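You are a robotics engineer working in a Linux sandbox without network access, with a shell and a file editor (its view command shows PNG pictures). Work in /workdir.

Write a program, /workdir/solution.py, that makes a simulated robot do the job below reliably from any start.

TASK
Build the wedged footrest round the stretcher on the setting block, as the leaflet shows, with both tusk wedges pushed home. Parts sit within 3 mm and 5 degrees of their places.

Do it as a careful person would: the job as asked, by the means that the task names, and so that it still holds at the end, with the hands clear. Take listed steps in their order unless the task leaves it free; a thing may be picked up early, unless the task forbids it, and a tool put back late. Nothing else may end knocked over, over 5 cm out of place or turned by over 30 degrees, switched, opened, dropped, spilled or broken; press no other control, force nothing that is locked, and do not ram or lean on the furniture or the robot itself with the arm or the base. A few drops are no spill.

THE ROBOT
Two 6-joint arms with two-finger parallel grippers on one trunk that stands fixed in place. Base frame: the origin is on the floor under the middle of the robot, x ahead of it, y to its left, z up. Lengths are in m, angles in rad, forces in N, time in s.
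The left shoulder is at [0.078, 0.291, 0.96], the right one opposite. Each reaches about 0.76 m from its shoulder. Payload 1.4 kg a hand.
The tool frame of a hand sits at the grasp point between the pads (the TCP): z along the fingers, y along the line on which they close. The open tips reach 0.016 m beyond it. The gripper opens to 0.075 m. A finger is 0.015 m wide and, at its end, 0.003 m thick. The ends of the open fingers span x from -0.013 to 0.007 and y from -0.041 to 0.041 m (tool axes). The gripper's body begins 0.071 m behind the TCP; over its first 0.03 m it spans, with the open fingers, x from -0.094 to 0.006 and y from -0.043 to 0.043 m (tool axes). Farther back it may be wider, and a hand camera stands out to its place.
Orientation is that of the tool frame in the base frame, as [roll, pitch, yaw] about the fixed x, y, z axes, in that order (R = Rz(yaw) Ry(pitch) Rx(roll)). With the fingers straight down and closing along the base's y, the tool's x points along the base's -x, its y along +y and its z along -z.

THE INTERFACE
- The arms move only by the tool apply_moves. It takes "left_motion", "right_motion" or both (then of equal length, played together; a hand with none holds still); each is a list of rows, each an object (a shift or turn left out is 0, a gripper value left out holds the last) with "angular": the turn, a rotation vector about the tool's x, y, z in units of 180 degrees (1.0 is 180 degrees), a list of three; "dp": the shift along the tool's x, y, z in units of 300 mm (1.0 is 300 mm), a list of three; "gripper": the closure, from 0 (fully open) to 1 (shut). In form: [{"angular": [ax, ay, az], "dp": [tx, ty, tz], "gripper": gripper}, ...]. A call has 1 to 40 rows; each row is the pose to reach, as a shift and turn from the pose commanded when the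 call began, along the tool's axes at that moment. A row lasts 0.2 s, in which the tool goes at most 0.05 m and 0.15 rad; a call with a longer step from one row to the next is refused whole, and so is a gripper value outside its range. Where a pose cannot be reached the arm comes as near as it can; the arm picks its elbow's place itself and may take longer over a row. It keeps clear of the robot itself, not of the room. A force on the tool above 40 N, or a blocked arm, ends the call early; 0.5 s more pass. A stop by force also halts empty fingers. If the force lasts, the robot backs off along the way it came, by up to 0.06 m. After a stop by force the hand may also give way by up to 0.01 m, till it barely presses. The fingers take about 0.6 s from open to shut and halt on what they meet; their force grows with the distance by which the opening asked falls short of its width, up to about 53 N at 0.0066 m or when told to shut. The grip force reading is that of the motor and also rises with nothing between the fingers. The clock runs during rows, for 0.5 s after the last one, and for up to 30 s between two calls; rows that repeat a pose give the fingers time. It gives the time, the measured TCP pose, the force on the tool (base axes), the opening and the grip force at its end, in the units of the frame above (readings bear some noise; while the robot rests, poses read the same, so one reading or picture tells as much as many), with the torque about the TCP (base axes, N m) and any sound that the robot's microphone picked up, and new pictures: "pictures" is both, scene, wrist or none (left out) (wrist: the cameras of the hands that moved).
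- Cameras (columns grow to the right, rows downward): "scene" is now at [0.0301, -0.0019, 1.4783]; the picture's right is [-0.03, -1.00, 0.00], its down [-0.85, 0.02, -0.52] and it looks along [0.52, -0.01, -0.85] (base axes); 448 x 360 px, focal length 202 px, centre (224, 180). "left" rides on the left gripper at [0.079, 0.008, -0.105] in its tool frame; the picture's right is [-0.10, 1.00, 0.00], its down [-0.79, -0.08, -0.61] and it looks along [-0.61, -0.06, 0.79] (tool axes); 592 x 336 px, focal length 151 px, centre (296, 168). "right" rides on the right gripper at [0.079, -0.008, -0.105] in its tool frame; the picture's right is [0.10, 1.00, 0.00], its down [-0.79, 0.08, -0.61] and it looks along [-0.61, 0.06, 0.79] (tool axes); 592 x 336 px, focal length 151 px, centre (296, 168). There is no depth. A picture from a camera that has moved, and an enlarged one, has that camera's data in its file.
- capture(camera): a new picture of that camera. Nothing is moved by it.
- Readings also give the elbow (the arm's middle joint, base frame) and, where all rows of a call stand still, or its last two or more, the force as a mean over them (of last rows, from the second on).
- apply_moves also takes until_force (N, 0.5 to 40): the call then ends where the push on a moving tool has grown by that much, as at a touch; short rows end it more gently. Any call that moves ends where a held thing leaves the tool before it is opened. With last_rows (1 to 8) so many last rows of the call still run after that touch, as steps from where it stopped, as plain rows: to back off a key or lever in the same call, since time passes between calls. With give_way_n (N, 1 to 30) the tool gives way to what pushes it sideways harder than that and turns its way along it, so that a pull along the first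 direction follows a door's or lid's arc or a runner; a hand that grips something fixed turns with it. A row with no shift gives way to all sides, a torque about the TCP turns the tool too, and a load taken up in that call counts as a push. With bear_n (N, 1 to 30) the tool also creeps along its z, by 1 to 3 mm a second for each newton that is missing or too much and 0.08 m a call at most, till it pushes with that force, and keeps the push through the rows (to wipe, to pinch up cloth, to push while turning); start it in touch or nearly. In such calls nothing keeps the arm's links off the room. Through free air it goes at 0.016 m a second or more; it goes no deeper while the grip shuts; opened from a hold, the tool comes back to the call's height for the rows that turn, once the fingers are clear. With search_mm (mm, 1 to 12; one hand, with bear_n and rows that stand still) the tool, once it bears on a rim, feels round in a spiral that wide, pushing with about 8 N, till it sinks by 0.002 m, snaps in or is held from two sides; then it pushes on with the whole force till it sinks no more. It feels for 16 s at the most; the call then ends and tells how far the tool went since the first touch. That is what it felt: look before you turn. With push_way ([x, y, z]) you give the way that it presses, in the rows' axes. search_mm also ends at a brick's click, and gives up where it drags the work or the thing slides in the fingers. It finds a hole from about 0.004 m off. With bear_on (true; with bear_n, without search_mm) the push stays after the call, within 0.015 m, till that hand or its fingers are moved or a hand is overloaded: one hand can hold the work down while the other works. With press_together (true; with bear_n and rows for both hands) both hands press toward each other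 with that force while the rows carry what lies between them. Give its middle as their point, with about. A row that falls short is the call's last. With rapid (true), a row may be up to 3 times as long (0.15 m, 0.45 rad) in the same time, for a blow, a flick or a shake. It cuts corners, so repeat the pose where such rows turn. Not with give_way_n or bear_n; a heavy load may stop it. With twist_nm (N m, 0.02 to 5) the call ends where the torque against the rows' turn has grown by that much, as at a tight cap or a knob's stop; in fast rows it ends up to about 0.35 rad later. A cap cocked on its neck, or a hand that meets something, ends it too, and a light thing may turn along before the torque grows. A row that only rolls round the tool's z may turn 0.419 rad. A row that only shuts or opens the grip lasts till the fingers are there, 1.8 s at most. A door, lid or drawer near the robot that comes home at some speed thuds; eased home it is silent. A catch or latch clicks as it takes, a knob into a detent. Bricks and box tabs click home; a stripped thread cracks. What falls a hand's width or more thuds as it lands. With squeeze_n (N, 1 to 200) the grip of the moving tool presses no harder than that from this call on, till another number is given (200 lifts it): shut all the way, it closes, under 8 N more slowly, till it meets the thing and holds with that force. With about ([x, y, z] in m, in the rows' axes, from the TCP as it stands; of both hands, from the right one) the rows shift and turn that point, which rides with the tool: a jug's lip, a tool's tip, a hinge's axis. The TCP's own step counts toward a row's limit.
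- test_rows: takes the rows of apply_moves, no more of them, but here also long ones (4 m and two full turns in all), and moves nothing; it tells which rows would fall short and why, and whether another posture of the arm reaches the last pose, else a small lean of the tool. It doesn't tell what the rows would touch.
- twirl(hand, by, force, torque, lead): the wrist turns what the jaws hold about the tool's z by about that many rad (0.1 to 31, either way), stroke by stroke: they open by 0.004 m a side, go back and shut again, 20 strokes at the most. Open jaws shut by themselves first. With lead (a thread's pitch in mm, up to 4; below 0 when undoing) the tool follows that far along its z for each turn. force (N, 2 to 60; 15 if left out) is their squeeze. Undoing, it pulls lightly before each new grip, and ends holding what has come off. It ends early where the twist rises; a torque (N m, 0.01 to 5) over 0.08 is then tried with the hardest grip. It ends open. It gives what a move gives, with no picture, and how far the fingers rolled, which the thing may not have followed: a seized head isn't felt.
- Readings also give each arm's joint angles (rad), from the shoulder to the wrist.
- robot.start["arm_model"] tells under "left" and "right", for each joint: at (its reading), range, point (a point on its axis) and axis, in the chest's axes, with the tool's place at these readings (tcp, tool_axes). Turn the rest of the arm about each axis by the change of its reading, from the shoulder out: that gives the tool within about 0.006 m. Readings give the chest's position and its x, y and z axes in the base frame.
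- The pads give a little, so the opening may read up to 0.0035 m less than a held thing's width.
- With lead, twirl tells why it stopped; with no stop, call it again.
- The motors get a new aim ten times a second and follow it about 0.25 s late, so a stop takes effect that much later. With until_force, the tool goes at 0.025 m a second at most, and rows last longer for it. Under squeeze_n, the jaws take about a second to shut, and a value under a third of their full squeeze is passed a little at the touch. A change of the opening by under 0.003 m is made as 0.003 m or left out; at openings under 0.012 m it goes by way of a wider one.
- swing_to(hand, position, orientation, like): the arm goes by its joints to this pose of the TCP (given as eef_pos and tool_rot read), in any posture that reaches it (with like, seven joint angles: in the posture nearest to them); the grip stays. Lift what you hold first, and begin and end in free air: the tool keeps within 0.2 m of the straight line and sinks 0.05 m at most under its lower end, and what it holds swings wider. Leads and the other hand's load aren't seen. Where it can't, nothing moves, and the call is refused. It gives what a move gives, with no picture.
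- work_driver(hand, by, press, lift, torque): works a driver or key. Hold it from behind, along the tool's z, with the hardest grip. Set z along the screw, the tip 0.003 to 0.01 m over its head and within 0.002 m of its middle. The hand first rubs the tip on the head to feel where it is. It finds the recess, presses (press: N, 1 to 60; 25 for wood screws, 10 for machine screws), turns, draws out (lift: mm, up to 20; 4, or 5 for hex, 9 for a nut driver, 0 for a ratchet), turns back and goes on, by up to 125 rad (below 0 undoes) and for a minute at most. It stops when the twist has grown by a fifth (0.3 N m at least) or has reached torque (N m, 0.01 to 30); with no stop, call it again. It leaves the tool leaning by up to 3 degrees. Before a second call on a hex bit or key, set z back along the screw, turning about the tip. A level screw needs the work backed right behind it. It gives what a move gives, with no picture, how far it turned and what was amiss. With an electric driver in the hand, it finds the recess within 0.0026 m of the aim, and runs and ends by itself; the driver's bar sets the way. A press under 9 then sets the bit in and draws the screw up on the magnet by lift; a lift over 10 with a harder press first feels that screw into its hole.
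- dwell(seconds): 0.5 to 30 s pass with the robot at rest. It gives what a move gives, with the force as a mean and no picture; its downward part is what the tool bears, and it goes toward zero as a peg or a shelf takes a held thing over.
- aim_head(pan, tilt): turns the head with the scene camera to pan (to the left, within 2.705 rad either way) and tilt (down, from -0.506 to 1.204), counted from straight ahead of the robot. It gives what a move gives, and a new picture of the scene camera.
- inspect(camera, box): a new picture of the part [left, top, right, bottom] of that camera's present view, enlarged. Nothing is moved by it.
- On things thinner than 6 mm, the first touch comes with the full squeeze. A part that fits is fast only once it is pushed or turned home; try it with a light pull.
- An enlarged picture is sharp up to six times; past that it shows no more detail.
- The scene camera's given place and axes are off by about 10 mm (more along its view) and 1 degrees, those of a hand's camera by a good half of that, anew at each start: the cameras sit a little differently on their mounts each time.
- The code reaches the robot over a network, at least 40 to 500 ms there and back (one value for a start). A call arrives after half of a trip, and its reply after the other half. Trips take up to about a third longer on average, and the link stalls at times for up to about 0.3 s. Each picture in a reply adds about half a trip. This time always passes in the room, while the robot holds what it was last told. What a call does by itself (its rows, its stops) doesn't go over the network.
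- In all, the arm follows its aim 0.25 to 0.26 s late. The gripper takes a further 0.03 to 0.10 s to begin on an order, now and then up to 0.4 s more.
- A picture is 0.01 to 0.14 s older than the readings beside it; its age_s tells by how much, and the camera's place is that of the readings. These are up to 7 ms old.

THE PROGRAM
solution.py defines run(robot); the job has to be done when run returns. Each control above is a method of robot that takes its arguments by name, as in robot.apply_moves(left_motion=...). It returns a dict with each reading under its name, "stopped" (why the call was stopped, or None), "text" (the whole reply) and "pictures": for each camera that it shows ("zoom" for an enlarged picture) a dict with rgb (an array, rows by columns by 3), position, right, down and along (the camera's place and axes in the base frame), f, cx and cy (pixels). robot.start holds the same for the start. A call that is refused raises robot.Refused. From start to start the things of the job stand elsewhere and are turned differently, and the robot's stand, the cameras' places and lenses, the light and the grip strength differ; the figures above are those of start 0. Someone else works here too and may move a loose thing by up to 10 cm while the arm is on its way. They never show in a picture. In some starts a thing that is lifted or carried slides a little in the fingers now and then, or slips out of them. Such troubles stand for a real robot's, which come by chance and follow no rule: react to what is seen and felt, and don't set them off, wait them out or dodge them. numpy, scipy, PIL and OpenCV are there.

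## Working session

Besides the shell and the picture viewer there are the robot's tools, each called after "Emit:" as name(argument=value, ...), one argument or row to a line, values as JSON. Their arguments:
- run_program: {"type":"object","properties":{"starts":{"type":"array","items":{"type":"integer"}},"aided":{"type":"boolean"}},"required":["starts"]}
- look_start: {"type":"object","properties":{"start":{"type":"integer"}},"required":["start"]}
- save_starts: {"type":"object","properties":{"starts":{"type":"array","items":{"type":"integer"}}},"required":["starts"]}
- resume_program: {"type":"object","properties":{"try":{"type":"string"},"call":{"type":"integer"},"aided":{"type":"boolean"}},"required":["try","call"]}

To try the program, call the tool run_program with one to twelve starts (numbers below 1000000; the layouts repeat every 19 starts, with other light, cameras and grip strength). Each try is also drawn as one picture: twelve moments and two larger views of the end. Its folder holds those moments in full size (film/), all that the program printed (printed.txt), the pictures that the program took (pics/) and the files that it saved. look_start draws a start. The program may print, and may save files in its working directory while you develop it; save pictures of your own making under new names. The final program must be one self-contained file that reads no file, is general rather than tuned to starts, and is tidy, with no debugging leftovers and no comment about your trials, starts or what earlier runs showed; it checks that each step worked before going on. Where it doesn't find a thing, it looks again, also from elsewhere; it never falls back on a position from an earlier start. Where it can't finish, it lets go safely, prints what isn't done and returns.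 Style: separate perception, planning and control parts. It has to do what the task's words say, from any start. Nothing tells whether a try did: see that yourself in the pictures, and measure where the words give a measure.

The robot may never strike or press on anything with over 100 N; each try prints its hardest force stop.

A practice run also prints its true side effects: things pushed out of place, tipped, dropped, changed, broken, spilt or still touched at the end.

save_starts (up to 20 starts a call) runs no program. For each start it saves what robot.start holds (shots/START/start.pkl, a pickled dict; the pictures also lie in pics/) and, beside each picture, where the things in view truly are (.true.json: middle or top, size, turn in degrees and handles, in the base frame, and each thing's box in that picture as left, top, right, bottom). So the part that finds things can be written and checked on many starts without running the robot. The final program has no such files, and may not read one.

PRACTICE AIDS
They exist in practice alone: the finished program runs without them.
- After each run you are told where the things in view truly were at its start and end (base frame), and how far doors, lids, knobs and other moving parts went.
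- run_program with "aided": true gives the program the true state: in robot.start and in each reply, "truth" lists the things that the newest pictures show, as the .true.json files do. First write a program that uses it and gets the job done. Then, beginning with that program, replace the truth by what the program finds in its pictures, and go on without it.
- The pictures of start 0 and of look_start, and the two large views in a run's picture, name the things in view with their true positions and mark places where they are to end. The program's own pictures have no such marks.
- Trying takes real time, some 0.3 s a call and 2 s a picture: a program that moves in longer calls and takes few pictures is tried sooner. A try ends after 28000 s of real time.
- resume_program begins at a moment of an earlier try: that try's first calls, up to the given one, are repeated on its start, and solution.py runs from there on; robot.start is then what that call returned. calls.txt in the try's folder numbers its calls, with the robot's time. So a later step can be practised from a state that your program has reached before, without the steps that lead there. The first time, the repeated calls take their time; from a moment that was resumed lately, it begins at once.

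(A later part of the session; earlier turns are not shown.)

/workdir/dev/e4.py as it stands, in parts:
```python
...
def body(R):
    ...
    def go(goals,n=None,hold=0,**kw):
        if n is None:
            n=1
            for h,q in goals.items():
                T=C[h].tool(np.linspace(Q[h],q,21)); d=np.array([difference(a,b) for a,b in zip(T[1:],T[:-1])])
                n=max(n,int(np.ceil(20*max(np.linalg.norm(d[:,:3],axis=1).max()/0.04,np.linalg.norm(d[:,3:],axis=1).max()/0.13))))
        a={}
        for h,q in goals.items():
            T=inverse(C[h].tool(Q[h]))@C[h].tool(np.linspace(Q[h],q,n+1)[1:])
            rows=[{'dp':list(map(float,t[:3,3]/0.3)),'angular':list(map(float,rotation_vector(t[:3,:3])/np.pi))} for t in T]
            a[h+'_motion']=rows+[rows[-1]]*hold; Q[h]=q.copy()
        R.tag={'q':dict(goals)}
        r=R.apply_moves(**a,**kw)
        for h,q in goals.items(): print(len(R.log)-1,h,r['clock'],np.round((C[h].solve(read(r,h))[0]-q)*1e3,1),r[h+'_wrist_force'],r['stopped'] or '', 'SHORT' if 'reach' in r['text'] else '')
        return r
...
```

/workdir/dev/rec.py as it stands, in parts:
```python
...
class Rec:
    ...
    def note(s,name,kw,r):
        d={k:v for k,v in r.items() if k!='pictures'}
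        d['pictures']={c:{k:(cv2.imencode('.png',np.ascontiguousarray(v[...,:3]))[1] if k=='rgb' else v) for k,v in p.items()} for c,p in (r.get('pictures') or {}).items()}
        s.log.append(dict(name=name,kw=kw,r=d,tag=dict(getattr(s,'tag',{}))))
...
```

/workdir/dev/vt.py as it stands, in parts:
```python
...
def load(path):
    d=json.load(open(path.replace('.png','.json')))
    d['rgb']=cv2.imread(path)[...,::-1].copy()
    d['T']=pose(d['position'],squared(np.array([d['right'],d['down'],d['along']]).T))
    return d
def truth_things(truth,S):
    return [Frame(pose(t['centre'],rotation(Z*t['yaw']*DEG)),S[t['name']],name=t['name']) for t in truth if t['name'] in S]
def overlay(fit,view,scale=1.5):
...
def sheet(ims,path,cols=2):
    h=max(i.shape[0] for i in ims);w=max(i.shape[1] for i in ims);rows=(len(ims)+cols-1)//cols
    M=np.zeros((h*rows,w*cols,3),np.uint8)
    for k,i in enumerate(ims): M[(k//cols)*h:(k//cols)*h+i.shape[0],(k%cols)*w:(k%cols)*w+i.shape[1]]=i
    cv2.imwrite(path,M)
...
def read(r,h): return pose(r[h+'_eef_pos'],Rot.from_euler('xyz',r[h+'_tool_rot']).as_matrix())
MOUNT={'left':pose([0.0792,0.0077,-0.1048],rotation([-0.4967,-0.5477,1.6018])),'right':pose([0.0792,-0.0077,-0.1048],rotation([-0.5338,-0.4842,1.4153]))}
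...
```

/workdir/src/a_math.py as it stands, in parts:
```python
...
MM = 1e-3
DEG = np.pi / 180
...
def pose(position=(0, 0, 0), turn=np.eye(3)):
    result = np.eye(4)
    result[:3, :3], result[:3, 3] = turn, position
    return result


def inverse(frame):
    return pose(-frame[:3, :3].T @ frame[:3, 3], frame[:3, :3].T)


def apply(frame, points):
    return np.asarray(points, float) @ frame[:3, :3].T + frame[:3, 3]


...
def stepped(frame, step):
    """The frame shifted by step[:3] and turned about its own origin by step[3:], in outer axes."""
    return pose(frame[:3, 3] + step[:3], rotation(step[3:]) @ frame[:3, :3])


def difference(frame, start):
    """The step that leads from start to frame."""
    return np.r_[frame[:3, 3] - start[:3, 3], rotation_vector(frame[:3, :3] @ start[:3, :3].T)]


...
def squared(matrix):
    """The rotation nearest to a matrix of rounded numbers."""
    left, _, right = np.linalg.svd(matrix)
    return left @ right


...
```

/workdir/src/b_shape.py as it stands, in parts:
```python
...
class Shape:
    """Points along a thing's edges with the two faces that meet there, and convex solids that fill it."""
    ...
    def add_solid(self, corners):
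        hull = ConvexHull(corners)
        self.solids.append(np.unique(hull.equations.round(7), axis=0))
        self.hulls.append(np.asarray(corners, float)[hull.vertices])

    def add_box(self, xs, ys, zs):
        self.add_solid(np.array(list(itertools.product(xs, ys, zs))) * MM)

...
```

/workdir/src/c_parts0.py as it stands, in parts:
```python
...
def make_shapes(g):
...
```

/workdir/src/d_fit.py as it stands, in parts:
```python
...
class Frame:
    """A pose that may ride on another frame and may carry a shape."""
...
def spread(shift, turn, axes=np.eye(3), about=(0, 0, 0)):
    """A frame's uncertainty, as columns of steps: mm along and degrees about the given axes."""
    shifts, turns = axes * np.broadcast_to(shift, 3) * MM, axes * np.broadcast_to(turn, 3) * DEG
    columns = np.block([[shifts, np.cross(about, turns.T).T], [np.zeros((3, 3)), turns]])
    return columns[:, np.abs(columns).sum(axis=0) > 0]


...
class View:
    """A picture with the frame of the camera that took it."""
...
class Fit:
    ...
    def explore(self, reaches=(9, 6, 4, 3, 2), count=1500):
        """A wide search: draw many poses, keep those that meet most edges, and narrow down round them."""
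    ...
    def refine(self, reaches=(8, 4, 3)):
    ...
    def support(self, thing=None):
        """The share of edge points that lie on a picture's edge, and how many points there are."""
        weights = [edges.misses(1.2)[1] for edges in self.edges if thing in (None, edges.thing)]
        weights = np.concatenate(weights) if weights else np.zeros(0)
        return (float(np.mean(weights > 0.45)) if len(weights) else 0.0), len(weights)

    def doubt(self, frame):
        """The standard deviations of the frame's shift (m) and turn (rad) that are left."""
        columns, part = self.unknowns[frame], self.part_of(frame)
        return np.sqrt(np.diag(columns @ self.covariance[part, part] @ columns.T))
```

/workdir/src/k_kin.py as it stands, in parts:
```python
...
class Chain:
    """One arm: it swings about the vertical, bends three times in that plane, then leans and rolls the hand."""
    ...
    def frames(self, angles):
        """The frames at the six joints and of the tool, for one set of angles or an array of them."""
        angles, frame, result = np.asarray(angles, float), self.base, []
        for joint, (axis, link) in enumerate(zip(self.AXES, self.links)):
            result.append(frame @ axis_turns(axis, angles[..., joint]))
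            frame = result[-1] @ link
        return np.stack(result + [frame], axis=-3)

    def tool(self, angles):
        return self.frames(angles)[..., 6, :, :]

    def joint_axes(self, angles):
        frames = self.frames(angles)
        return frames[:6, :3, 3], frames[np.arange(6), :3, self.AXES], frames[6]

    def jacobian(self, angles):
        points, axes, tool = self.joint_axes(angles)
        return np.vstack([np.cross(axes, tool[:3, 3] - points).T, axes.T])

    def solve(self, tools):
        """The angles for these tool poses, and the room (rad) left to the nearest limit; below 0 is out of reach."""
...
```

Emit:
run_program(
  starts=[0,1,4],
  aided=true,
)

```text
start 0: the program ran to its end; ended at 291 s after 209 calls; force stops 0; side effects: none; picture: runs/007_start0/film.png
truly, at the start (base frame, m): leg board middle [0.512, 0.18, 0.8], turned -86.0 degrees; tusk wedge middle [0.395, 0.027, 0.777], turned -81.0 degrees; notched rail middle [0.507, -0.302, 0.756], turned 4.0 degrees; tread board middle [0.503, 0.277, 0.749], turned -5.0 degrees; leg board middle [0.6, -0.232, 0.8], turned -74.0 degrees; tusk wedge middle [0.43, -0.194, 0.777], turned -81.0 degrees; notched rail middle [0.499, -0.423, 0.756], turned 148.0 degrees; tread board middle [0.491, 0.414, 0.749], turned -4.0 degrees; walnut peg middle [0.401, -0.015, 0.766], turned -81.0 degrees; walnut peg middle [0.409, -0.059, 0.766], turned -81.0 degrees; walnut peg middle [0.416, -0.102, 0.766], turned -81.0 degrees; walnut peg middle [0.423, -0.145, 0.766], turned -81.0 degrees; star knob middle [0.446, -0.56, 0.752], turned 90.0 degrees; tenoned stretcher middle [0.551, 0.0, 0.799], turned -90.0 degrees; peg holder middle [0.412, -0.08, 0.749], turned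 -81.0 degrees; star knob middle [0.526, -0.56, 0.752], turned 90.0 degrees
truly, at the end (base frame, m): leg board middle [0.512, 0.18, 0.8], turned -86.0 degrees; tusk wedge middle [0.395, 0.027, 0.777], turned -81.0 degrees; notched rail middle [0.507, -0.302, 0.756], turned 4.0 degrees; tread board middle [0.503, 0.277, 0.749], turned -5.0 degrees; leg board middle [0.6, -0.232, 0.8], turned -74.0 degrees; tusk wedge middle [0.43, -0.194, 0.777], turned -81.0 degrees; notched rail middle [0.499, -0.423, 0.756], turned 148.0 degrees; tread board middle [0.491, 0.414, 0.749], turned -4.0 degrees; walnut peg middle [0.401, -0.015, 0.766], turned -81.0 degrees; walnut peg middle [0.409, -0.059, 0.766], turned -81.0 degrees; walnut peg middle [0.416, -0.102, 0.766], turned -81.0 degrees; walnut peg middle [0.423, -0.145, 0.766], turned -81.0 degrees; peg holder middle [0.412, -0.08, 0.749], turned -81.0 degrees; tenoned stretcher middle [0.551, 0.0, 0.799], turned -90.0 degrees; star knob middle [0.446, -0.56, 0.752], turned 90.0 degrees; star knob middle [0.526, -0.56, 0.752], turned 90.0 degrees

start 1: the program ran to its end; ended at 276 s after 209 calls; force stops 0; side effects: none; picture: runs/007_start1/film.png
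truly, at the start (base frame, m): leg board middle [0.429, 0.239, 0.8], turned -106.0 degrees; tusk wedge middle [0.338, 0.046, 0.777], turned -95.0 degrees; notched rail middle [0.359, -0.359, 0.756], turned 162.0 degrees; tread board middle [0.41, 0.337, 0.749], turned -3.0 degrees; leg board middle [0.473, -0.19, 0.8], turned -69.0 degrees; tusk wedge middle [0.32, -0.177, 0.777], turned -95.0 degrees; notched rail middle [0.344, -0.264, 0.756], turned 8.0 degrees; tread board middle [0.375, 0.437, 0.749], turned 8.0 degrees; walnut peg middle [0.335, 0.003, 0.766], turned -95.0 degrees; walnut peg middle [0.331, -0.041, 0.766], turned -95.0 degrees; walnut peg middle [0.327, -0.085, 0.766], turned -95.0 degrees; walnut peg middle [0.324, -0.129, 0.766], turned -95.0 degrees; peg holder middle [0.329, -0.063, 0.749], turned -95.0 degrees; tenoned stretcher middle [0.451, 0.05, 0.799], turned -90.0 degrees; leaflet middle [0.689, -0.089, 0.873], turned -99.0 degrees
truly, at the end (base frame, m): leg board middle [0.429, 0.239, 0.8], turned -106.0 degrees; tusk wedge middle [0.338, 0.046, 0.777], turned -95.0 degrees; notched rail middle [0.359, -0.359, 0.756], turned 162.0 degrees; tread board middle [0.41, 0.337, 0.749], turned -3.0 degrees; leg board middle [0.473, -0.19, 0.8], turned -69.0 degrees; tusk wedge middle [0.32, -0.177, 0.777], turned -95.0 degrees; notched rail middle [0.344, -0.264, 0.756], turned 8.0 degrees; tread board middle [0.375, 0.437, 0.749], turned 8.0 degrees; walnut peg middle [0.335, 0.003, 0.766], turned -95.0 degrees; walnut peg middle [0.331, -0.041, 0.766], turned -95.0 degrees; walnut peg middle [0.327, -0.085, 0.766], turned -95.0 degrees; walnut peg middle [0.324, -0.129, 0.766], turned -95.0 degrees; tenoned stretcher middle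 [0.451, 0.05, 0.799], turned -90.0 degrees; peg holder middle [0.329, -0.063, 0.749], turned -95.0 degrees; leaflet middle [0.689, -0.089, 0.873], turned -99.0 degrees; star knob middle [0.426, -0.51, 0.752], turned 90.0 degrees

start 4: the program ran to its end; ended at 288 s after 209 calls; force stops 0; side effects: none; picture: runs/007_start4/film.png
truly, at the start (base frame, m): leg board middle [0.439, 0.296, 0.8], turned -100.0 degrees; tusk wedge middle [0.399, 0.211, 0.777], turned -99.0 degrees; notched rail middle [0.437, -0.225, 0.756], turned 165.0 degrees; tread board middle [0.421, 0.393, 0.749], turned -8.0 degrees; leg board middle [0.605, -0.113, 0.8], turned -61.0 degrees; tusk wedge middle [0.364, -0.01, 0.777], turned -99.0 degrees; notched rail middle [0.463, -0.335, 0.756], turned -173.0 degrees; tread board middle [0.437, 0.497, 0.749], turned 179.0 degrees; walnut peg middle [0.392, 0.168, 0.766], turned -99.0 degrees; walnut peg middle [0.385, 0.125, 0.766], turned -99.0 degrees; walnut peg middle [0.378, 0.081, 0.766], turned -99.0 degrees; walnut peg middle [0.371, 0.038, 0.766], turned -99.0 degrees; peg holder middle [0.382, 0.103, 0.749], turned -99.0 degrees; tenoned stretcher middle [0.501, 0.1, 0.799], turned -90.0 degrees
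truly, at the end (base frame, m): leg board middle [0.439, 0.296, 0.8], turned -100.0 degrees; tusk wedge middle [0.399, 0.211, 0.777], turned -99.0 degrees; notched rail middle [0.437, -0.225, 0.756], turned 165.0 degrees; tread board middle [0.421, 0.393, 0.749], turned -8.0 degrees; leg board middle [0.605, -0.113, 0.8], turned -61.0 degrees; tusk wedge middle [0.364, -0.01, 0.777], turned -99.0 degrees; notched rail middle [0.463, -0.335, 0.756], turned -173.0 degrees; tread board middle [0.437, 0.497, 0.749], turned 179.0 degrees; walnut peg middle [0.392, 0.168, 0.766], turned -99.0 degrees; walnut peg middle [0.385, 0.125, 0.766], turned -99.0 degrees; walnut peg middle [0.378, 0.081, 0.766], turned -99.0 degrees; walnut peg middle [0.371, 0.038, 0.766], turned -99.0 degrees; tenoned stretcher middle [0.501, 0.1, 0.799], turned -90.0 degrees; peg holder middle [0.382, 0.103, 0.749], turned -99.0 degrees; star knob middle [0.396, -0.46, 0.752], turned 90.0 degrees; star knob middle [0.476, -0.46, 0.752], turned 90.0 degrees
```

```bash
cd /workdir; ls runs; head -60 runs/007_start0/dbg.txt
```

```text
002_start0
003_start0
004_start0
005_start0
006_start0
006_start1
006_start4
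007_start0
007_start1
007_start4
swing left 0.8 0.72 [-0.0811  0.3902  2.7346 -2.1946 -1.7776 -1.2707] None
swing right 1.7 0.64 [ 0.32   -0.5162  4.3146 -2.9715  0.5466 -0.5003] None
clock: 1.7
left_eef_pos: [0.2981, 0.1542, 1.0093]
left_tool_rot: [3.138, 0.005, -3.14]
left_wrist_force: [-0.9, 0.0, -0.8]
left_wrist_torque: [0.01, 0.0, 0.05]
left_grip_width: 0.0751
left_grasp_force: 0.1
left_joint angles: [0.48, 0.176, 0.0, 1.517, 1.445, 1.576, 0.48]
left_elbow: [0.119, 0.2689, 1.22]
right_eef_pos: [0.2593, -0.4638, 1.007]
right_tool_rot: [-3.124, 0.0, 3.142]
right_wrist_force: [-0.3, 0.7, -0.9]
right_wrist_torque: [-0.02, 0.0, 0.02]
right_grip_width: 0.0751
right_grasp_force: 0.1
right_joint angles: [-0.585, 0.075, 0.0, 1.639, 1.417, 1.585, -0.585]
right_elbow: [0.093, -0.3218, 1.2231]
chest position: [-0.0, 0.0, 0.9602]
chest axes: [[1.0, 0.0, 0.0], [0.0, 1.0, 0.0], [0.0, 0.0, 1.0]]
head pan, tilt: [-0.026, 1.023]
3 left 5.0 [ -7.4   1.6 -12.6  12.8  -1.9  -5.8] [0.3, 1.6, 0.1]  
3 right 5.0 [ 4.1 -4.   6.3  2.4  2.4 -4.5] [0.4, 1.0, -0.8]  
7 left 9.1 [ 4.6 -0.6 -5.6 -0.6  6.4  3.3] [0.5, 0.5, 1.5]  
8 left 11.0 [ 6.9 -5.5  0.4  4.4  7.3  4.2] [2.3, -1.7, 0.4]  
9 left 13.0 [ 3.9 -5.5 11.7 -7.1 -4.  -3.9] [-1.6, 0.7, -1.5]  
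10 left 15.4 [ 4.7  7.5 -3.4 -8.7  3.1  0.9] [-2.3, 0.2, -1.0]  
11 left 17.5 [  0.   -9.   17.9 -17.5   8.1  -6.6] [-4.8, 0.1, -2.0]  
12 left 18.6 [ -1.6  -8.7  16.7 -14.4   3.4  -0.9] [-1.9, 0.6, -1.1]  
13 left 19.4 [ 1.9 -2.7  4.2 -4.8  4.2 -1.8] [4.8, -0.7, 1.4]  
14 left 20.4 [ 0.2 -3.  18.9 -9.4  4.7 -4.3] [-3.3, 1.6, -1.3]  
15 left 21.4 [  0.3  -4.9  33.2 -17.4   3.8  -1.4] [-4.5, 0.1, -1.7]  
16 left 22.4 [ -0.1 -13.8  15.   -9.2   2.1   1.1] [2.2, -1.1, 0.9]  
17 left 23.3 [-3.8  3.4 12.3 -6.  -1.7 -1.2] [6.7, -1.0, 1.2]  
18 left 24.3 [ 0.7 12.1 -7.3  2.9 -0.9  2.2] [-4.4, 0.4, -2.3]  
19 left 25.2 [ -0.6  -0.7 -12.3  10.8  -0.7   1.8] [-4.1, 1.3, -1.6]  
20 left 26.2 [-1.9  3.5 -5.2  5.7  0.3  0.2] [-3.7, 0.4, -0.3]  
21 left 27.1 [3.1 3.3 0.1 1.8 2.3 1.3] [5.2, -1.1, 2.6]  
22 left 28.1 [  0.7   6.2 -12.1   9.4  -0.8   2.9] [-3.1, -0.6, -1.1]  
23 left 29.2 [-1.9  4.4  0.2 -2.2 -1.6  0.9] [6.9, -1.1, 1.2]  
24 left 30.1 [-1.8  6.6 -4.5 -1.9 -2.9  2.2] [3.3, 0.1, -0.1]  
25 left 31.1 [0.2 3.1 0.6 6.9 0.6 0.2] [-3.6, 0.6, -0.8]  
26 left 32.1 [  0.4   4.5 -10.6  14.9   2.5   2.3] [0.8, -0.2, 0.3]  
27 left 33.0 [-1.  -0.7  4.8 -5.1 -1.4  0.3] [5.2, -0.4, 1.7]  
28 left 34.0 [ 3.4  2.5  0.6  4.5 -2.8  2.1] [-5.4, 1.0, -2.5]  
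29 left 34.9 [  1.1   3.8 -10.5   9.9   6.9  -0.5] [0.0, 0.2, 0.1]  
30 left 35.9 [ 2.5  1.8  3.7 -0.1  5.9 -0.1] [5.4, -1.4, 1.4]  
31 left 36.8 [-2.1 -0.5  9.9 -3.1 -7.9 -2.1] [-5.3, 0.7, -1.9]  
32 left 37.8 [ 0.7  0.8 -3.3  3.5 -1.5  0.1] [-2.7, 0.1, -1.2]  
33 left 38.8 [-0.5  1.5 -1.8  2.  -1.8  1.9] [4.6, -0.8, 2.1]  
34 left 39.8 [-0.7 -0.8  5.6 -2.1 -1.1  6.5] [1.1, 0.1, 0.5]  
35 left 40.7 [-0.3 -2.3 14.9 -6.2 -0.5 -7.5] [1.6, -0.5, 0.4]  
36 left 42.6 [-0.2  0.3 -3.9  4.9 -5.9 -5.5] [3.2, 0.4, 0.2]  
37 left 46.6 [  0.9 -16.3  14.8   1.7   3.5  -0.6] [-2.3, 1.9, -0.9]  
38 left 49.3 [  1.3   1.3  12.8 -11.3  -0.8  -2.9] [-4.1, 0.0, -0.9]  
39 left 54.5 [ 1.4 11.3 -6.8 -3.6  3.4  6.7] [-1.6, -0.7, -1.3]  
40 left 57.9 [ 4.2 -6.2  5.6  6.9  7.1 -1.3] [-1.9, 1.1, -0.1]  
41 left 61.5 [-8.5 -3.9  3.6 -6.9 -7.  -9. ] [0.6, -0.5, -0.1]  
42 left 62.5 [-5.  -5.   5.1 -5.2 -4.2 -4.1] [0.4, -0.1, -0.3]  
```

```bash
cd /workdir/dev; cat >> vt.py <<'E'
exec(open('/workdir/src/k_kin.py').read())
def loadlog(run):
    L=pickle.load(open(f'/workdir/runs/{run}/log.pkl','rb'))
    return L
def pic(p):
    p=dict(p)
    if p['rgb'].ndim<3: p['rgb']=cv2.imdecode(p['rgb'],1)
    p['T']=pose(p['position'],squared(np.array([p['right'],p['down'],p['along']]).T)); return p
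E
cat > t8.py <<'E'
exec(open('vt.py').read())
import matplotlib
E
python3 -c "import matplotlib" ; cat > t8.py <<'E'
exec(open('vt.py').read())
L=loadlog('007_start0'); st=L[0]['r']; C={h:Chain(st,h) for h in MOUNT}
h='left'; c=C[h]
q0=L[-73]['tag']['q'][h]
for l in L[-73:]:
    q=l['tag']['q'][h]; m=c.solve(read(l['r'],h))[0]
    print(l['name'][:2],np.round((q-q0)*1e3,0)[[0,2]],np.round((m-q0)*1e3,1),np.round(difference(read(l['r'],h),c.tool(q))[:3]*1e3,1))
E
python3 t8.py
```

```text
ap [0. 0.] [ 4.7 -6.4  2.2  7.6  6.9  5.6] [-2.1  1.5  1.3]
ap [ 2. -2.] [ 5.3 -6.6  2.4  7.5  7.   6.1] [-2.2  1.2  1.5]
ap [ 4. -4.] [ 5.  -6.5  2.3  7.6  7.   5.9] [-2.4  0.6  1.7]
ap [ 6. -6.] [ 9.  -2.6  4.6  4.   9.   9.4] [-2.   1.4  0. ]
ap [ 8. -8.] [ 8.   0.3 -0.1  4.9  8.4  8.5] [-1.2  0.3  0.6]
ap [ 10. -10.] [ 8.   0.3 -0.1  4.9  8.4  8.5] [-1.4 -0.2  0.8]
ap [ 12. -12.] [ 9.5  6.9 -8.3 11.8  8.3  9.5] [-0.9 -0.2  0.8]
ap [ 14. -14.] [11.   7.1 -7.9 10.9  8.7 10.9] [-0.9 -0.2  0.8]
ap [ 16. -16.] [11.2  6.6 -8.3 12.   8.8 11.1] [-1.1 -0.5  1.3]
ap [ 18. -18.] [10.9  6.7 -8.1 11.6  8.7 10.8] [-1.2 -1.1  1.4]
ap [ 16. -16.] [11.2  7.  -8.4 11.7  8.8 11.2] [-1.  -0.5  1.2]
ap [ 14. -14.] [ 7.6  7.3 -7.7 10.7  8.3  9.6] [-1.2 -1.4  0.7]
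ap [ 12. -12.] [ 9.8  6.8 -8.2 11.7  8.3  9.7] [-0.9 -0.1  0.8]
ap [ 10. -10.] [ 7.1  8.7 -9.4 11.   8.4 10. ] [-0.6 -0.7  0.3]
ap [ 8. -8.] [ 8.5  8.6 -8.9 10.6  8.6 10.4] [-0.3  0.3 -0. ]
ap [ 6. -6.] [ 8.5  9.  -9.4 10.6  8.6 10.5] [-0.1  0.8 -0.3]
ap [ 4. -4.] [ 8.5  4.9  0.3  4.1  8.3 10.6] [-0.9  1.5 -1.6]
ap [ 2. -2.] [7.1 5.1 0.  4.3 7.9 9.2] [-0.8  1.5 -1.8]
ap [0. 0.] [ 5.   6.  -0.3  3.8  7.5  8.2] [-0.7  1.2 -2.2]
ap [-2.  2.] [2.3 3.  2.4 0.9 4.  1.2] [-0.7  1.  -2. ]
ap [-4.  4.] [0.5 3.9 1.5 1.9 4.  0.3] [-0.7  0.8 -2.3]
ap [-6.  6.] [-1.5  2.   1.7  2.8  3.4 -0.5] [-1.   0.6 -1.9]
ap [-4.  4.] [-1.5  2.   1.7  2.8  3.4 -0.5] [-1.1  0.2 -1.7]
ap [-2.  2.] [-1.4  2.9  1.3  2.4  2.7 -2.5] [-1.1 -0.3 -1.7]
ap [0. 0.] [-1.4  2.8  1.   2.8  2.7 -2.5] [-1.2 -0.8 -1.4]
ap [ 4. -4.] [3.2 3.4 2.4 2.3 4.8 1.9] [-1.4 -0.2 -1.6]
ap [ 8. -8.] [3.8 3.5 1.9 2.7 5.  2.4] [-1.5 -0.9 -1. ]
ap [ 12. -12.] [  7.7   8.4 -11.1  15.8   5.3   4.6] [-1.2 -0.5  0.9]
ap [ 16. -16.] [  8.9   8.4 -10.6  15.3   5.6   5.6] [-1.4 -1.   1.2]
ap [ 20. -20.] [ 15.9   9.5 -11.   15.   16.1  14.4] [-1.2 -0.8  1.3]
ap [ 24. -24.] [ 19.5  14.4 -11.6  16.5  17.7  17.2] [-1.5 -0.6  0.1]
ap [ 28. -28.] [ 21.7  25.9 -24.1  25.1  25.   23.4] [-0.8 -1.9 -0.2]
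ap [ 32. -32.] [ 30.6  25.8 -22.3  25.5  29.2  27.9] [-0.9 -0.  -0.3]
ap [ 36. -36.] [ 32.3  26.6 -22.2  25.   27.4  28.4] [-0.9 -0.1 -0.2]
ap [ 32. -32.] [ 32.7  25.9 -22.5  26.   27.5  28.8] [-0.7  1.1 -0.3]
ap [ 28. -28.] [ 33.7  28.4 -29.5  28.4  27.4  30. ] [0.8 2.2 0.3]
ap [ 24. -24.] [ 31.7  26.6 -20.5  18.9  28.3  28.3] [ 0.8  2.2 -1.8]
ap [ 20. -20.] [ 25.1  27.6 -20.9  18.   25.3  25.9] [ 0.9  1.1 -2.4]
ap [ 16. -16.] [ 21.4  25.2 -19.7  19.   26.1  22.4] [ 0.2  0.6 -2.3]
ap [ 12. -12.] [ 15.9  24.3 -19.6  18.2  15.7  14.5] [ 0.6  0.8 -2.4]
ap [ 8. -8.] [13.2 10.3 -6.4  9.  14.  14.6] [-0.4  1.4 -1.3]
ap [ 4. -4.] [ 9.2 11.3 -7.3 10.3 13.  10.8] [-0.6  0.9 -1.9]
ap [0. 0.] [-1.6  5.8 -0.5  2.5 -1.6 -0.7] [-0.6 -0.2 -2. ]
ap [-4.  4.] [-2.1  6.  -0.8  2.6 -1.8 -1.2] [-0.3  0.6 -2.4]
ap [-8.  8.] [-7.1 -3.7  7.6 -5.3 -2.5 -1.3] [-0.7 -0.1 -1.6]
ap [-12.  12.] [-9.8 -2.7  8.4 -6.9 -3.1 -5.7] [-0.6 -0.2 -2.5]
ap [-8.  8.] [-8.2 -2.4  8.2 -8.  -2.9 -4.1] [-0.3 -0.7 -2.1]
ap [-4.  4.] [-3.9 -2.2 10.7 -8.1 -1.2 -5.2] [-0.9 -0.2 -2.4]
ap [0. 0.] [-3.6 -3.5 11.5 -9.4 -1.8 -4.7] [-1.  -1.  -1.7]
ap [-9.  2.] [ -6.1 -14.6   6.5   4.4  -1.5 -13.5] [-0.   0.9 -2.2]
dw [-9.  2.] [ -6.  -14.5   7.1   4.   -2.5 -13.4] [-0.   1.1 -2.4]
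ap [ 12. -21.] [  5.3 -30.8 -14.9   6.8 -28.4  -7.5] [-3.3 -2.  -3.6]
dw [ 12. -21.] [  6.7 -31.  -14.7   6.5 -27.9  -6.2] [-3.2 -1.5 -3.6]
ap [ -1. -18.] [ -0.8  10.4 -19.9  -7.4   5.1 -46.4] [-0.6  0.7  3. ]
dw [ -1. -18.] [ -2.3   9.  -18.2  -8.8   2.1 -47.7] [-0.7  0.6  3.1]
ap [ 62. -15.] [ 54.   -8.1 -17.7  21.4  -3.5 -42.3] [-0.7 -2.7 -1.3]
dw [ 62. -15.] [ 54.8  -9.4 -15.6  19.9  -1.3 -41.6] [-0.9 -2.7 -1.4]
ap [13. -9.] [ 12.2   8.4  -6.4  -3.7   5.3 -24.6] [-0.9  0.6  2.3]
dw [13. -9.] [ 12.5   8.4  -5.9  -4.1   5.4 -24.4] [-0.9  0.7  2.2]
ap [  9. -13.] [ 13.3   9.  -13.9 -19.8   2.  -21.2] [-1.6  0.9 -2.1]
dw [  9. -13.] [ 11.1   7.5 -12.1 -22.1   1.4 -21.1] [-1.7  0.2 -2. ]
ap [20. 16.] [ 15.5   4.   14.1   0.6   4.1 -17.9] [ 0.5 -1.8  0.1]
dw [20. 16.] [ 15.5   5.5  14.4   3.6   2.1 -19.3] [-0.2 -1.3 -0.6]
ap [13. -6.] [ 17.9  24.2   8.8 -13.9   2.6 -11. ] [-3.1  1.6 -0.1]
dw [13. -6.] [ 17.9  24.2   8.5 -13.5   2.6 -11. ] [-3.1  1.6 -0. ]
ap [-14.  -6.] [-9.4  5.6  0.6 20.9 -0.2  7.2] [ 0.6  1.7 -2.6]
dw [-14.  -6.] [-9.9  5.8 -0.  21.4 -0.4  6.7] [ 0.6  1.5 -2.5]
ap [19. 29.] [ 17.3  -3.7  26.   -5.7 -14.5  -3.7] [-1.2 -0.5 -0.3]
dw [19. 29.] [ 18.6  -4.   29.3  -6.9 -13.6  -2.7] [-1.7  0.  -1.1]
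ap [-2. -1.] [ -1.5 -29.1  13.4 -30.5  27.5  -3. ] [-4.1  1.5 -4.1]
dw [-2. -1.] [ -0.4 -28.7  13.7 -31.1  27.2  -3.9] [-3.9  1.9 -4.3]
ap [-13.  -8.] [-12.7 -24.2  -3.1 -10.5 -21.  -17.8] [0.3 0.  1.1]
dw [-13.  -8.] [-11.9 -22.7  -4.6  -8.7 -20.2 -17.2] [0.3 0.2 0.9]Traceback (most recent call last):
  File "<string>", line 1, in <module>
    import matplotlib
ModuleNotFoundError: No module named 'matplotlib'
```

```bash
cd /workdir/dev; cat > t9.py <<'E'
exec(open('vt.py').read())
S=make_shapes(G)
hand=Shape()
hand.add_box((-94,8),(-48,48),(-101,-62))
def fingers(w):
    s=Shape()
    for sg in(1,-1):
        s.add_solid(np.array([(x,sg*(y+w*500),z) for x,y,z in[(6,0,16),(-5,0,16),(6,2,16),(7,0,-54),(9,23,-54),(-69,23,-54),(-69,0,-54)]])*MM)
    s.add_box((-94,8),(-50,50),(-101,-54)); s.add_box((-74,-14),(-30,30),(-200,-100))
    return s
out={}
for run in('007_start0','007_start1','007_start4'):
    L=loadlog(run); st=L[0]['r']
    tr=[]
    for l in L[:8]:
        for t in l['r'].get('truth',[]):
            if not any(np.abs(np.subtract(t['centre'],u['centre'])).max()<0.004 for u in tr): tr.append(t)
    th=truth_things(tr,S)
    zs=[pic(l['r']['pictures']['zoom']) for l in L if l['name']=='inspect']
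    cam=Frame(zs[0]['T']); vs=[View(z,cam) for z in zs]
    Fit(vs,th,{cam:spread(10,1.2)}).explore((24,16,12,9,6,4,3)).refine()
    f=Fit(vs,th,{cam:spread(3,0.3),**{t:spread((.3,.3,0),(0,0,.3)) for t in th}}).refine()
    print(run,len(th),f.support(),difference(cam.local,zs[0]['T'])*1e3)
    res=[];ims=[]
    last={}
    for i,l in enumerate(L):
        if l['name']!='apply_moves': continue
        for h,p in l['r']['pictures'].items():
            p=pic(p); 
            if h not in MOUNT: continue
            T=p['T']@inverse(MOUNT[h]); 
            tool=Frame(T); cam=Frame(MOUNT[h],parent=tool); v=View(p,cam,[Frame(np.eye(4),fingers(0.075),tool)])
            best=None
            for init in([np.eye(4)]+([last[h]] if h in last else [])):
                tool.local=T@init
                f=Fit([v],th,{tool:spread(6,2.5,about=T[:3,:3]@[0,0,-0.1])},pitch=3).explore((9,6,4,3,2,1)).refine((3,2,2))
                if best is None or f.support()[0]>best[0][0]: best=(f.support(),tool.local.copy(),f.doubt(tool),overlay(f,v,1))
            last[h]=inverse(T)@best[1]
            d=difference(best[1],T)
            res.append(dict(h=h,i=i,T=T,true=best[1],sup=best[0],doubt=best[2],q=l['tag']['q'][h],read=read(l['r'],h)))
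            ims.append(best[3])
    out[run]=res; sheet(ims[::7],f'../v/{run}.png',4)
pickle.dump(out,open('poses.pkl','wb'))
for r in out['007_start0'][:48]:
    d=difference(r['true'],r['T']); print(r['h'],r['i'],np.round(d[:3]*1e3,1),np.round(d[3:]/DEG,2),np.round(r['sup'],2),np.round(r['doubt'][:3]*1e3,1))
E
time python3 t9.py
```

```text
007_start0 14 (0.9783978397839784, 1111) [  2.3123   2.4826   1.722   33.0212 -13.9537   9.222 ]
007_start1 14 (0.9867219917012449, 1205) [  4.4734  -1.3592 -14.5884   8.203   24.0609 -11.5441]
007_start4 14 (0.9789132197891321, 1233) [-5.8831 -2.8229 -1.8445 10.1543  4.1464 -0.2276]
left 7 [ 9.2  7.2 -1.5] [ 1.37 -0.87 -1.34] [   0.95 1342.  ] [0.4 0.3 0.3]
left 8 [7.2 7.3 4. ] [ 1.98 -0.81 -0.37] [   0.95 1098.  ] [0.2 0.2 0.2]
left 9 [11.3 -1.7  1.9] [ 1.76 -1.65 -0.52] [  0.97 699.  ] [0.6 0.6 0.4]
left 10 [  7.6 -10.5   0.4] [ 1.01 -2.26 -0.88] [  0.97 629.  ] [0.7 0.6 0.9]
left 11 [  7.9 -12.    1. ] [ 1.17 -1.48 -1.36] [  0.97 832.  ] [0.3 0.2 0.3]
left 13 [ 8.7 -9.1  0.9] [ 1.18 -1.47 -1.14] [  0.96 846.  ] [0.3 0.2 0.3]
left 15 [  7.9 -11.9   0.6] [ 1.22 -1.45 -1.41] [  0.97 856.  ] [0.3 0.2 0.3]
left 17 [ 8.6 -9.6 -1.6] [ 1.19 -1.04 -1.19] [  0.97 850.  ] [0.3 0.2 0.3]
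left 19 [  8.3 -10.9   1. ] [ 1.23 -1.42 -1.32] [  0.97 839.  ] [0.3 0.2 0.3]
left 21 [  7.7 -11.7   0.1] [ 1.21 -1.43 -1.47] [  0.96 847.  ] [0.3 0.2 0.3]
left 23 [ 9.1 -9.8  1.1] [ 1.12 -1.56 -1.24] [  0.96 853.  ] [0.3 0.2 0.3]
left 25 [  8.3 -10.7   0.6] [ 1.15 -1.43 -1.32] [  0.96 843.  ] [0.3 0.2 0.3]
left 27 [  8.4 -10.3   0.1] [ 1.2 -1.4 -1.3] [  0.96 852.  ] [0.3 0.2 0.3]
left 29 [  8.2 -11.    0.7] [ 1.19 -1.43 -1.33] [  0.97 839.  ] [0.3 0.2 0.3]
left 31 [ 8.8 -9.1  0.9] [ 1.19 -1.49 -1.19] [  0.97 840.  ] [0.3 0.2 0.3]
left 33 [  8.4 -10.1   0.4] [ 1.14 -1.45 -1.32] [  0.96 847.  ] [0.3 0.2 0.3]
left 35 [  8.4 -10.    0.4] [ 1.21 -1.39 -1.21] [  0.96 848.  ] [0.3 0.2 0.3]
left 36 [  6.3 -10.3   1.4] [ 1.22 -1.43 -1.25] [  0.95 636.  ] [0.5 0.5 0.6]
left 37 [9.3 7.  3.9] [ 2.04 -0.45 -0.64] [   0.96 1075.  ] [0.3 0.2 0.2]
left 38 [11.4 -5.6  1. ] [ 1.43 -1.18 -0.89] [  0.93 673.  ] [0.5 0.3 0.3]
left 39 [-8.6  7.8 -4.9] [ 1.3 -0.7 -1.8] [  0.91 673.  ] [0.5 0.5 0.6]
left 40 [ 9.5  7.6 -0.4] [ 1.54 -1.11 -0.95] [   0.93 1183.  ] [0.5 0.4 0.4]
left 41 [  7.7 -10.7   1.2] [ 1.17 -1.05 -1.51] [  0.97 660.  ] [0.7 0.4 0.8]
left 43 [ 7.9 -9.4  1.6] [ 1.23 -0.89 -1.27] [  0.97 648.  ] [0.7 0.4 0.8]
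left 45 [  7.6 -11.    1. ] [ 1.1  -1.19 -1.54] [  0.97 664.  ] [0.7 0.4 0.8]
left 47 [  7.7 -10.3   1.2] [ 1.33 -0.86 -1.32] [  0.96 663.  ] [0.7 0.4 0.8]
left 49 [ 8.5 -9.7  2.1] [ 1.21 -1.23 -1.36] [  0.98 661.  ] [0.7 0.4 0.8]
left 51 [  7.7 -10.7   1.1] [ 1.09 -1.03 -1.49] [  0.98 662.  ] [0.7 0.4 0.8]
left 53 [ 8.  -9.8  1.4] [ 1.31 -0.96 -1.31] [  0.98 662.  ] [0.7 0.4 0.8]
left 55 [ 7.2 -9.7  0.8] [ 0.99 -1.08 -1.41] [  0.97 659.  ] [0.7 0.4 0.8]
left 57 [  7.5 -11.2   1.3] [ 1.27 -0.94 -1.54] [  0.97 663.  ] [0.7 0.4 0.8]
left 59 [ 7.3 -9.2  1.2] [ 0.93 -1.02 -1.31] [  0.98 667.  ] [0.7 0.4 0.8]
left 61 [ 7.5 -9.8  1. ] [ 1.17 -1.03 -1.4 ] [  0.97 655.  ] [0.7 0.4 0.8]
left 63 [  8.3 -10.9   1.1] [ 1.2  -1.21 -1.58] [  0.97 655.  ] [0.7 0.4 0.8]
left 65 [  7.8 -10.7   1.3] [ 1.39 -0.96 -1.35] [  0.98 658.  ] [0.7 0.4 0.8]
left 66 [ 9.1  5.8 -1.2] [ 1.58 -0.69 -1.51] [   0.97 1401.  ] [0.2 0.2 0.2]
left 67 [ 9.4  6.9 -1. ] [ 1.7  -0.95 -1.14] [   0.97 1487.  ] [0.3 0.2 0.1]
left 68 [-1.6  8.3  3.3] [ 1.49 -0.03 -1.37] [  0.98 731.  ] [0.4 0.3 0.4]
left 69 [11.5 -1.6  2.3] [ 1.67 -1.23 -0.68] [  0.96 718.  ] [0.6 0.4 0.5]
left 70 [ 8.6 -9.   0.7] [ 0.96 -1.99 -0.38] [  0.94 636.  ] [0.7 0.7 0.5]
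right 72 [-2.2 -5.9  2.9] [-1.69  1.66 -3.74] [  0.99 644.  ] [0.6 0.5 0.4]
right 73 [-3.6 -5.1 -1.2] [ 1.67  2.09 -3.81] [   0.95 1140.  ] [0.6 0.3 0.5]
right 74 [  4.9 -11.5   1.1] [-2.38  3.02 -3.94] [  0.98 554.  ] [0.9 0.5 0.6]
right 75 [-2.  -8.5 -1.5] [ 1.01  1.71 -3.3 ] [   0.95 1346.  ] [0.4 0.3 0.3]
right 76 [  6.7 -14.   -1.3] [-2.46  3.49 -3.78] [  0.97 612.  ] [0.7 0.8 1.1]
right 78 [  5.5 -12.1  -1.1] [-2.57  3.51 -3.38] [  0.97 613.  ] [0.7 0.8 1.1]
right 80 [  7.1 -14.1  -0.8] [-2.51  3.63 -3.75] [  0.98 616.  ] [0.7 0.8 1.1]
right 82 [  6.3 -13.4  -0.6] [-2.52  3.7  -3.61] [  0.96 625.  ] [0.7 0.8 1.1]
real	2m49.214s
user	2m48.651s
sys	0m0.688s
```

```bash
cd /workdir/dev; cat > t10.py <<'E'
exec(open('vt.py').read())
from scipy.optimize import least_squares
out=pickle.load(open('poses.pkl','rb'))
def grav(c,q):
    F=c.frames(q); pts,ax,T=c.joint_axes(q)
    coms=[(1,(F[1,:3,3]+F[2,:3,3])/2,1.2),(2,(F[2,:3,3]+F[3,:3,3])/2,1.0),(3,F[4,:3,3],0.45),(4,apply(F[4],[0,0,0.02]),0.4),(5,apply(T,[-0.035,0,-0.09]),0.6)]
    tau=np.zeros(6)
    for j,p,m in coms:
        for k in range(j+1): tau[k]+=ax[k]@np.cross(p-pts[k],-Z*9.81*m)
    return tau
for run,res in out.items():
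    st=loadlog(run)[0]['r']
    for h in MOUNT:
        c=Chain(st,h); rs=[r for r in res if r['h']==h and r['sup'][0]>0.9]
        qs=np.array([c.solve(r['T'])[0] for r in rs]); tau=np.array([grav(c,q) for q in qs])
        W=np.array([1/np.hypot(r['doubt'],[7e-4]*3+[2e-3]*3) for r in rs])
        def model(x,mode):
            dq=x[:6]*DEG+(tau*x[12:18]*DEG if mode>=1 else 0)
            T=c.tool(qs+dq)@stepped(np.eye(4),np.r_[x[6:9]*MM,x[9:12]*DEG*0+0])
            M=stepped(MOUNT[h],np.r_[0,0,0,x[9:12]*DEG])@inverse(MOUNT[h])
            return np.array([difference(r['true'],t@M) for r,t in zip(rs,T)])
        for mode in(0,1):
            f=lambda x:np.r_[(model(x,mode)*W).ravel(),x/np.array([2]*6+[6]*3+[.6]*3+[1]*6)]
            s=least_squares(f,np.zeros(18),loss='soft_l1'); e=model(s.x,mode)
            print(run[-1],h[0],len(rs),'off',np.round(s.x[:6],1),'mt',np.round(s.x[6:12],1),np.round(s.x[13:17],2) if mode else '','rms',np.round(e[:,:3].std(0)*1e3,1),np.round(e[:,3:].std(0)/DEG,2))
print(tau[:5])
E
python3 t10.py
```

```text
0 l 40 off [-0.6 -0.1  0.5 -0.6 -1.2  1.1] mt [-9.4  6.5  1.6 -0.5  0.  -0. ]  rms [0.6 1.2 1.1] [0.15 0.19 0.13]
0 l 40 off [-0.6 -0.6 -1.9 -0.5 -1.2  1.1] mt [-9.5  6.8  2.6 -0.4 -0.1 -0. ] [ 0.04  0.49 -0.4   0.7 ] rms [0.6 1.2 0.7] [0.15 0.16 0.13]
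0 r 40 off [-0.4  1.8 -0.5  1.1  1.7  3.2] mt [ -1.2  -5.5 -11.3  -0.6  -0.1   0.3]  rms [1.3 2.3 1.3] [0.19 0.23 0.15]
0 r 40 off [-0.5  2.6 -1.2  1.5  1.4  3.1] mt [-0.7 -5.1 -9.6 -0.4 -0.3  0.3] [-0.1   0.06  0.26  1.21] rms [1.3 2.3 0.6] [0.21 0.2  0.12]
1 l 40 off [ 0.1  0.7  0.   0.4 -0.8  0.2] mt [ 0.8  2.8 -2.5 -0.1 -0.2 -0. ]  rms [0.7 1.2 1.5] [0.29 0.2  0.15]
1 l 40 off [ 0.1  0.9 -0.8  0.4 -0.8  0.2] mt [ 0.6  2.5 -1.8 -0.1 -0.4 -0. ] [-0.03  0.14  0.49  0.71] rms [0.8 1.2 1. ] [0.28 0.22 0.15]
1 r 40 off [-0.7  1.6 -0.7  1.4 -0.1 -4.2] mt [-1.  -8.7 -6.   0.5  0.1 -0.1]  rms [1.  3.1 2.7] [0.22 0.13 0.17]
1 r 40 off [-0.7  2.8 -6.1  1.5 -0.2 -4.3] mt [-2.1 -8.6 -7.2  0.7 -0.1 -0.1] [-0.14  1.16 -1.71  0.97] rms [1.1 3.1 0.7] [0.24 0.2  0.15]
4 l 40 off [-0.5  2.1 -1.4  2.2 -1.6  5.3] mt [-8.7  1.9 -1.2  0.4  0.   0.1]  rms [1.5 2.1 2. ] [0.14 0.19 0.15]
4 l 40 off [-0.5  2.9 -2.   2.1 -1.6  5.3] mt [-9.   1.2 -1.8  0.4  0.   0.1] [-0.08  0.11  0.25  0.08] rms [1.4 2.  1. ] [0.14 0.26 0.15]
4 r 40 off [-0.3  2.6 -2.1  2.   0.9 -3.1] mt [ 8.6 -2.  -8.4 -0.8  0.  -0.1]  rms [1.2 2.8 2.6] [0.28 0.2  0.2 ]
4 r 40 off [-0.5  3.9 -5.9  2.5  0.6 -3.3] mt [ 8.9 -1.3 -6.4 -0.6 -0.1 -0.1] [-0.17  0.69 -0.36  0.82] rms [1.2 2.8 0.8] [0.3  0.25 0.2 ]
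[[ 0.      8.8119  4.8351  0.0113  0.0603  0.0001]
 [ 0.      2.8517  5.7161  0.9546 -0.0033 -0.0004]
 [ 0.      8.1781  5.1799  0.3707  0.1598  0.0003]
 [ 0.      4.0241  5.6036  0.9329 -0.0851 -0.0003]
 [ 0.      5.7095  5.4085  0.6448  0.1964  0.    ]]
```

```bash
cd /workdir/dev; cat >> t10.py <<'E'
print()
for run,h in(('007_start1','right'),('007_start4','right')):
    L=loadlog(run); st=L[0]['r']; c=Chain(st,h); rs=[r for r in out[run] if r['h']==h]
    qs=np.array([c.solve(r['T'])[0] for r in rs]); tau=np.array([grav(c,q) for q in qs]); W=np.array([1/np.hypot(r['doubt'],[7e-4]*3+[2e-3]*3) for r in rs])
    s=least_squares(lambda x:np.r_[(model(x,1)*W).ravel(),x/np.array([2]*6+[6]*3+[.6]*3+[1]*6)],np.zeros(18)); e=model(s.x,1)
    for r,q,ee,t in zip(rs,qs,e,tau):
        dq=np.linalg.solve(c.jacobian(q),ee); prev=L[r['i']-1]['tag']['q'].get(h,q)
        print(r['i'],np.round((r['q']-prev),2),'res',np.round(dq/DEG,2),np.round(ee[:3]*1e3,1))
E
python3 t10.py | tail -81 | cut -c1-150 | sed -n '1,30p;41,58p'
```

```text
72 [ 0.    0.01 -0.01  0.    0.    0.  ] res [ 0.79  1.2  -2.    0.6  -0.34  0.8 ] [4.4 7.5 1. ]
73 [-0.15 -0.91  1.07 -0.84  0.02 -1.73] res [ 1.49  0.01  0.48 -0.91  0.38  1.32] [ 1.2  7.5 -1.3]
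74 [ 0.51  0.77 -0.86  0.52 -0.42 -1.  ] res [-0.25 -0.03 -0.26  0.32  0.11 -0.05] [ 1.1 -1.8  1.2]
75 [-0.15 -0.6   0.78 -0.6   0.65  1.28] res [ 0.43  0.42 -0.03 -0.59 -0.16  0.22] [ 1.2  3.8 -0.9]
76 [ 0.3   0.25 -0.34  0.32 -0.75 -1.07] res [-0.25  0.01  0.06  0.1   0.02 -0.2 ] [ 0.9 -1.5 -0.5]
78 [-0.04  0.    0.    0.    0.    0.  ] res [-0.14  0.01  0.05  0.15 -0.23 -0.49] [-0.1 -0.7 -0.4]
80 [0.04 0.   0.   0.   0.   0.  ] res [-0.09 -0.08  0.23 -0.17  0.13 -0.1 ] [ 0.4 -0.9 -0.7]
82 [ 0.   -0.04  0.    0.    0.    0.  ] res [ 0.03 -0.07  0.27 -0.13  0.13 -0.13] [-0.3 -0.6 -1.1]
84 [0.   0.04 0.   0.   0.   0.  ] res [-0.19 -0.29  0.31 -0.02  0.   -0.35] [ 0.1 -1.7 -0. ]
86 [ 0.    0.   -0.04  0.    0.    0.  ] res [-0.05 -0.3   0.48 -0.32  0.16 -0.13] [-0.1 -1.1 -0.6]
88 [0.   0.   0.04 0.   0.   0.  ] res [-0.12 -0.22  0.34 -0.16  0.02 -0.22] [ 0.  -1.2 -0.4]
90 [ 0.    0.    0.   -0.04  0.    0.  ] res [-0.24 -0.09  0.18  0.04 -0.12 -0.35] [ 0.4 -1.4 -0.4]
92 [0.   0.   0.   0.04 0.   0.  ] res [-0.29 -0.16  0.33 -0.1  -0.06 -0.33] [ 0.6 -1.9 -0.7]
94 [ 0.    0.    0.    0.   -0.04  0.  ] res [-0.33 -0.13  0.25 -0.01 -0.07 -0.38] [ 0.8 -1.9 -0.6]
96 [0.   0.   0.   0.   0.04 0.  ] res [-0.11 -0.22  0.31 -0.04 -0.02 -0.3 ] [-0.3 -1.2 -0.4]
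98 [ 0.    0.    0.    0.    0.   -0.04] res [-0.31 -0.13  0.28  0.01 -0.12 -0.24] [ 0.3 -1.9 -0.7]
100 [0.   0.   0.   0.   0.   0.04] res [-0.22 -0.19  0.31 -0.06  0.01 -0.3 ] [ 0.3 -1.7 -0.5]
101 [-0.35  0.51 -0.63  0.16  0.64  1.07] res [ 0.52  0.71 -1.66  1.34 -0.07  0.28] [-0.1  4.9  2.1]
102 [-0.17 -0.29  0.35  0.29 -0.54 -1.7 ] res [ 0.59  0.02 -0.09 -0.28 -0.04  0.64] [0.2 3.9 0.3]
103 [ 0.51  0.29 -0.38 -0.28  0.73  1.99] res [-0.15  0.73 -1.47  0.99 -0.11 -0.21] [2.  0.2 1.2]
104 [-0.63 -0.13  0.24  0.31 -1.02 -2.12] res [ 0.83  0.56 -0.84 -0.12 -0.36  0.8 ] [2.2 6.6 0.6]
105 [ 0.33 -0.12  0.11  0.01  0.71  1.89] res [ 0.38 -0.5   0.66 -0.8  -0.33  0.59] [-0.7  3.4 -0.3]
106 [ 0.51  0.3  -0.4   0.03  0.03  0.04] res [-0.14  0.05 -0.16  0.18  0.   -0.24] [ 0.8 -0.9  0.4]
108 [-0.04  0.    0.    0.    0.    0.  ] res [-0.1  -0.13  0.22 -0.11  0.16 -0.18] [ 0.7 -1.2 -0.1]
110 [0.04 0.   0.   0.   0.   0.  ] res [-0.27  0.   -0.09 -0.01  0.21 -0.18] [ 2.3 -1.4  0.3]
112 [ 0.   -0.04  0.    0.    0.    0.  ] res [-0.2   0.07  0.02  0.07  0.27 -0.19] [ 1.5 -1.8 -0.6]
114 [0.   0.04 0.   0.   0.   0.  ] res [-0.18 -0.1   0.07 -0.    0.16 -0.18] [ 1.3 -1.4  0.4]
116 [ 0.    0.   -0.04  0.    0.    0.  ] res [-0.4  -0.17  0.3  -0.18  0.06 -0.25] [ 2.1 -2.4 -0.2]
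118 [0.   0.   0.04 0.   0.   0.  ] res [-0.38  0.03 -0.    0.05  0.04 -0.29] [ 2.1 -2.1 -0.2]
135 [-0.82 -0.42  0.55 -0.25 -0.19 -0.81] res [ 0.83 -0.56  0.49 -0.33  0.04  0.93] [-1.4  5.2  0.8]
72 [ 0.    0.02 -0.02  0.01  0.    0.  ] res [ 0.4   0.18 -0.72  0.66 -0.35  0.25] [-0.5  3.8  2.2]
73 [-0.15 -0.91  1.07 -0.84  0.02 -1.73] res [ 1.11 -0.11  0.94 -1.72  0.05  0.93] [ 2.2  6.2 -2. ]
74 [ 0.51  0.77 -0.86  0.53 -0.41 -1.  ] res [ 0.21  0.14 -0.4   0.23  0.4   0.47] [0.1 0.7 0.7]
75 [-0.15 -0.6   0.78 -0.6   0.65  1.28] res [-0.17  0.17  0.38 -1.11 -0.42 -0.39] [ 2.1  0.8 -1.2]
76 [ 0.3   0.25 -0.35  0.32 -0.75 -1.07] res [-0.5   0.1  -0.01  0.13 -0.02 -0.57] [ 2.3 -2.4 -0.7]
78 [-0.04  0.    0.    0.    0.    0.  ] res [-0.25  0.27 -0.19  0.34 -0.17 -0.67] [ 1.  -1.  -0.8]
80 [0.04 0.   0.   0.   0.   0.  ] res [-0.44  0.14 -0.11  0.21 -0.01 -0.49] [ 2.1 -2.  -0.5]
82 [ 0.   -0.04  0.    0.    0.    0.  ] res [-0.43  0.22 -0.14  0.27 -0.15 -0.65] [ 1.8 -1.8 -0.7]
84 [0.   0.04 0.   0.   0.   0.  ] res [-0.21  0.11 -0.07  0.25 -0.02 -0.66] [ 0.9 -1.3 -0.6]
86 [ 0.    0.   -0.04  0.    0.    0.  ] res [-0.54  0.17 -0.15  0.29 -0.15 -0.7 ] [ 2.4 -2.2 -0.4]
88 [0.   0.   0.04 0.   0.   0.  ] res [-0.23  0.24 -0.14  0.27 -0.03 -0.64] [ 1.1 -1.2 -1. ]
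90 [ 0.    0.    0.   -0.04  0.    0.  ] res [-0.38  0.12 -0.07  0.27 -0.15 -0.62] [ 1.3 -1.8 -0.5]
92 [0.   0.   0.   0.04 0.   0.  ] res [-0.23  0.14 -0.06  0.18  0.03 -0.54] [ 1.2 -1.3 -0.7]
94 [ 0.    0.    0.    0.   -0.04  0.  ] res [-0.21  0.09  0.02  0.11 -0.03 -0.66] [ 1.  -1.2 -0.8]
96 [0.   0.   0.   0.   0.04 0.  ] res [-0.44  0.18 -0.09  0.28 -0.19 -0.69] [ 1.6 -1.9 -0.8]
98 [ 0.    0.    0.    0.    0.   -0.04] res [-0.24  0.16 -0.12  0.27 -0.09 -0.57] [ 0.9 -1.2 -0.5]
100 [0.   0.   0.   0.   0.   0.04] res [-0.44  0.27 -0.21  0.35 -0.2  -0.76] [ 1.9 -1.7 -0.7]
```

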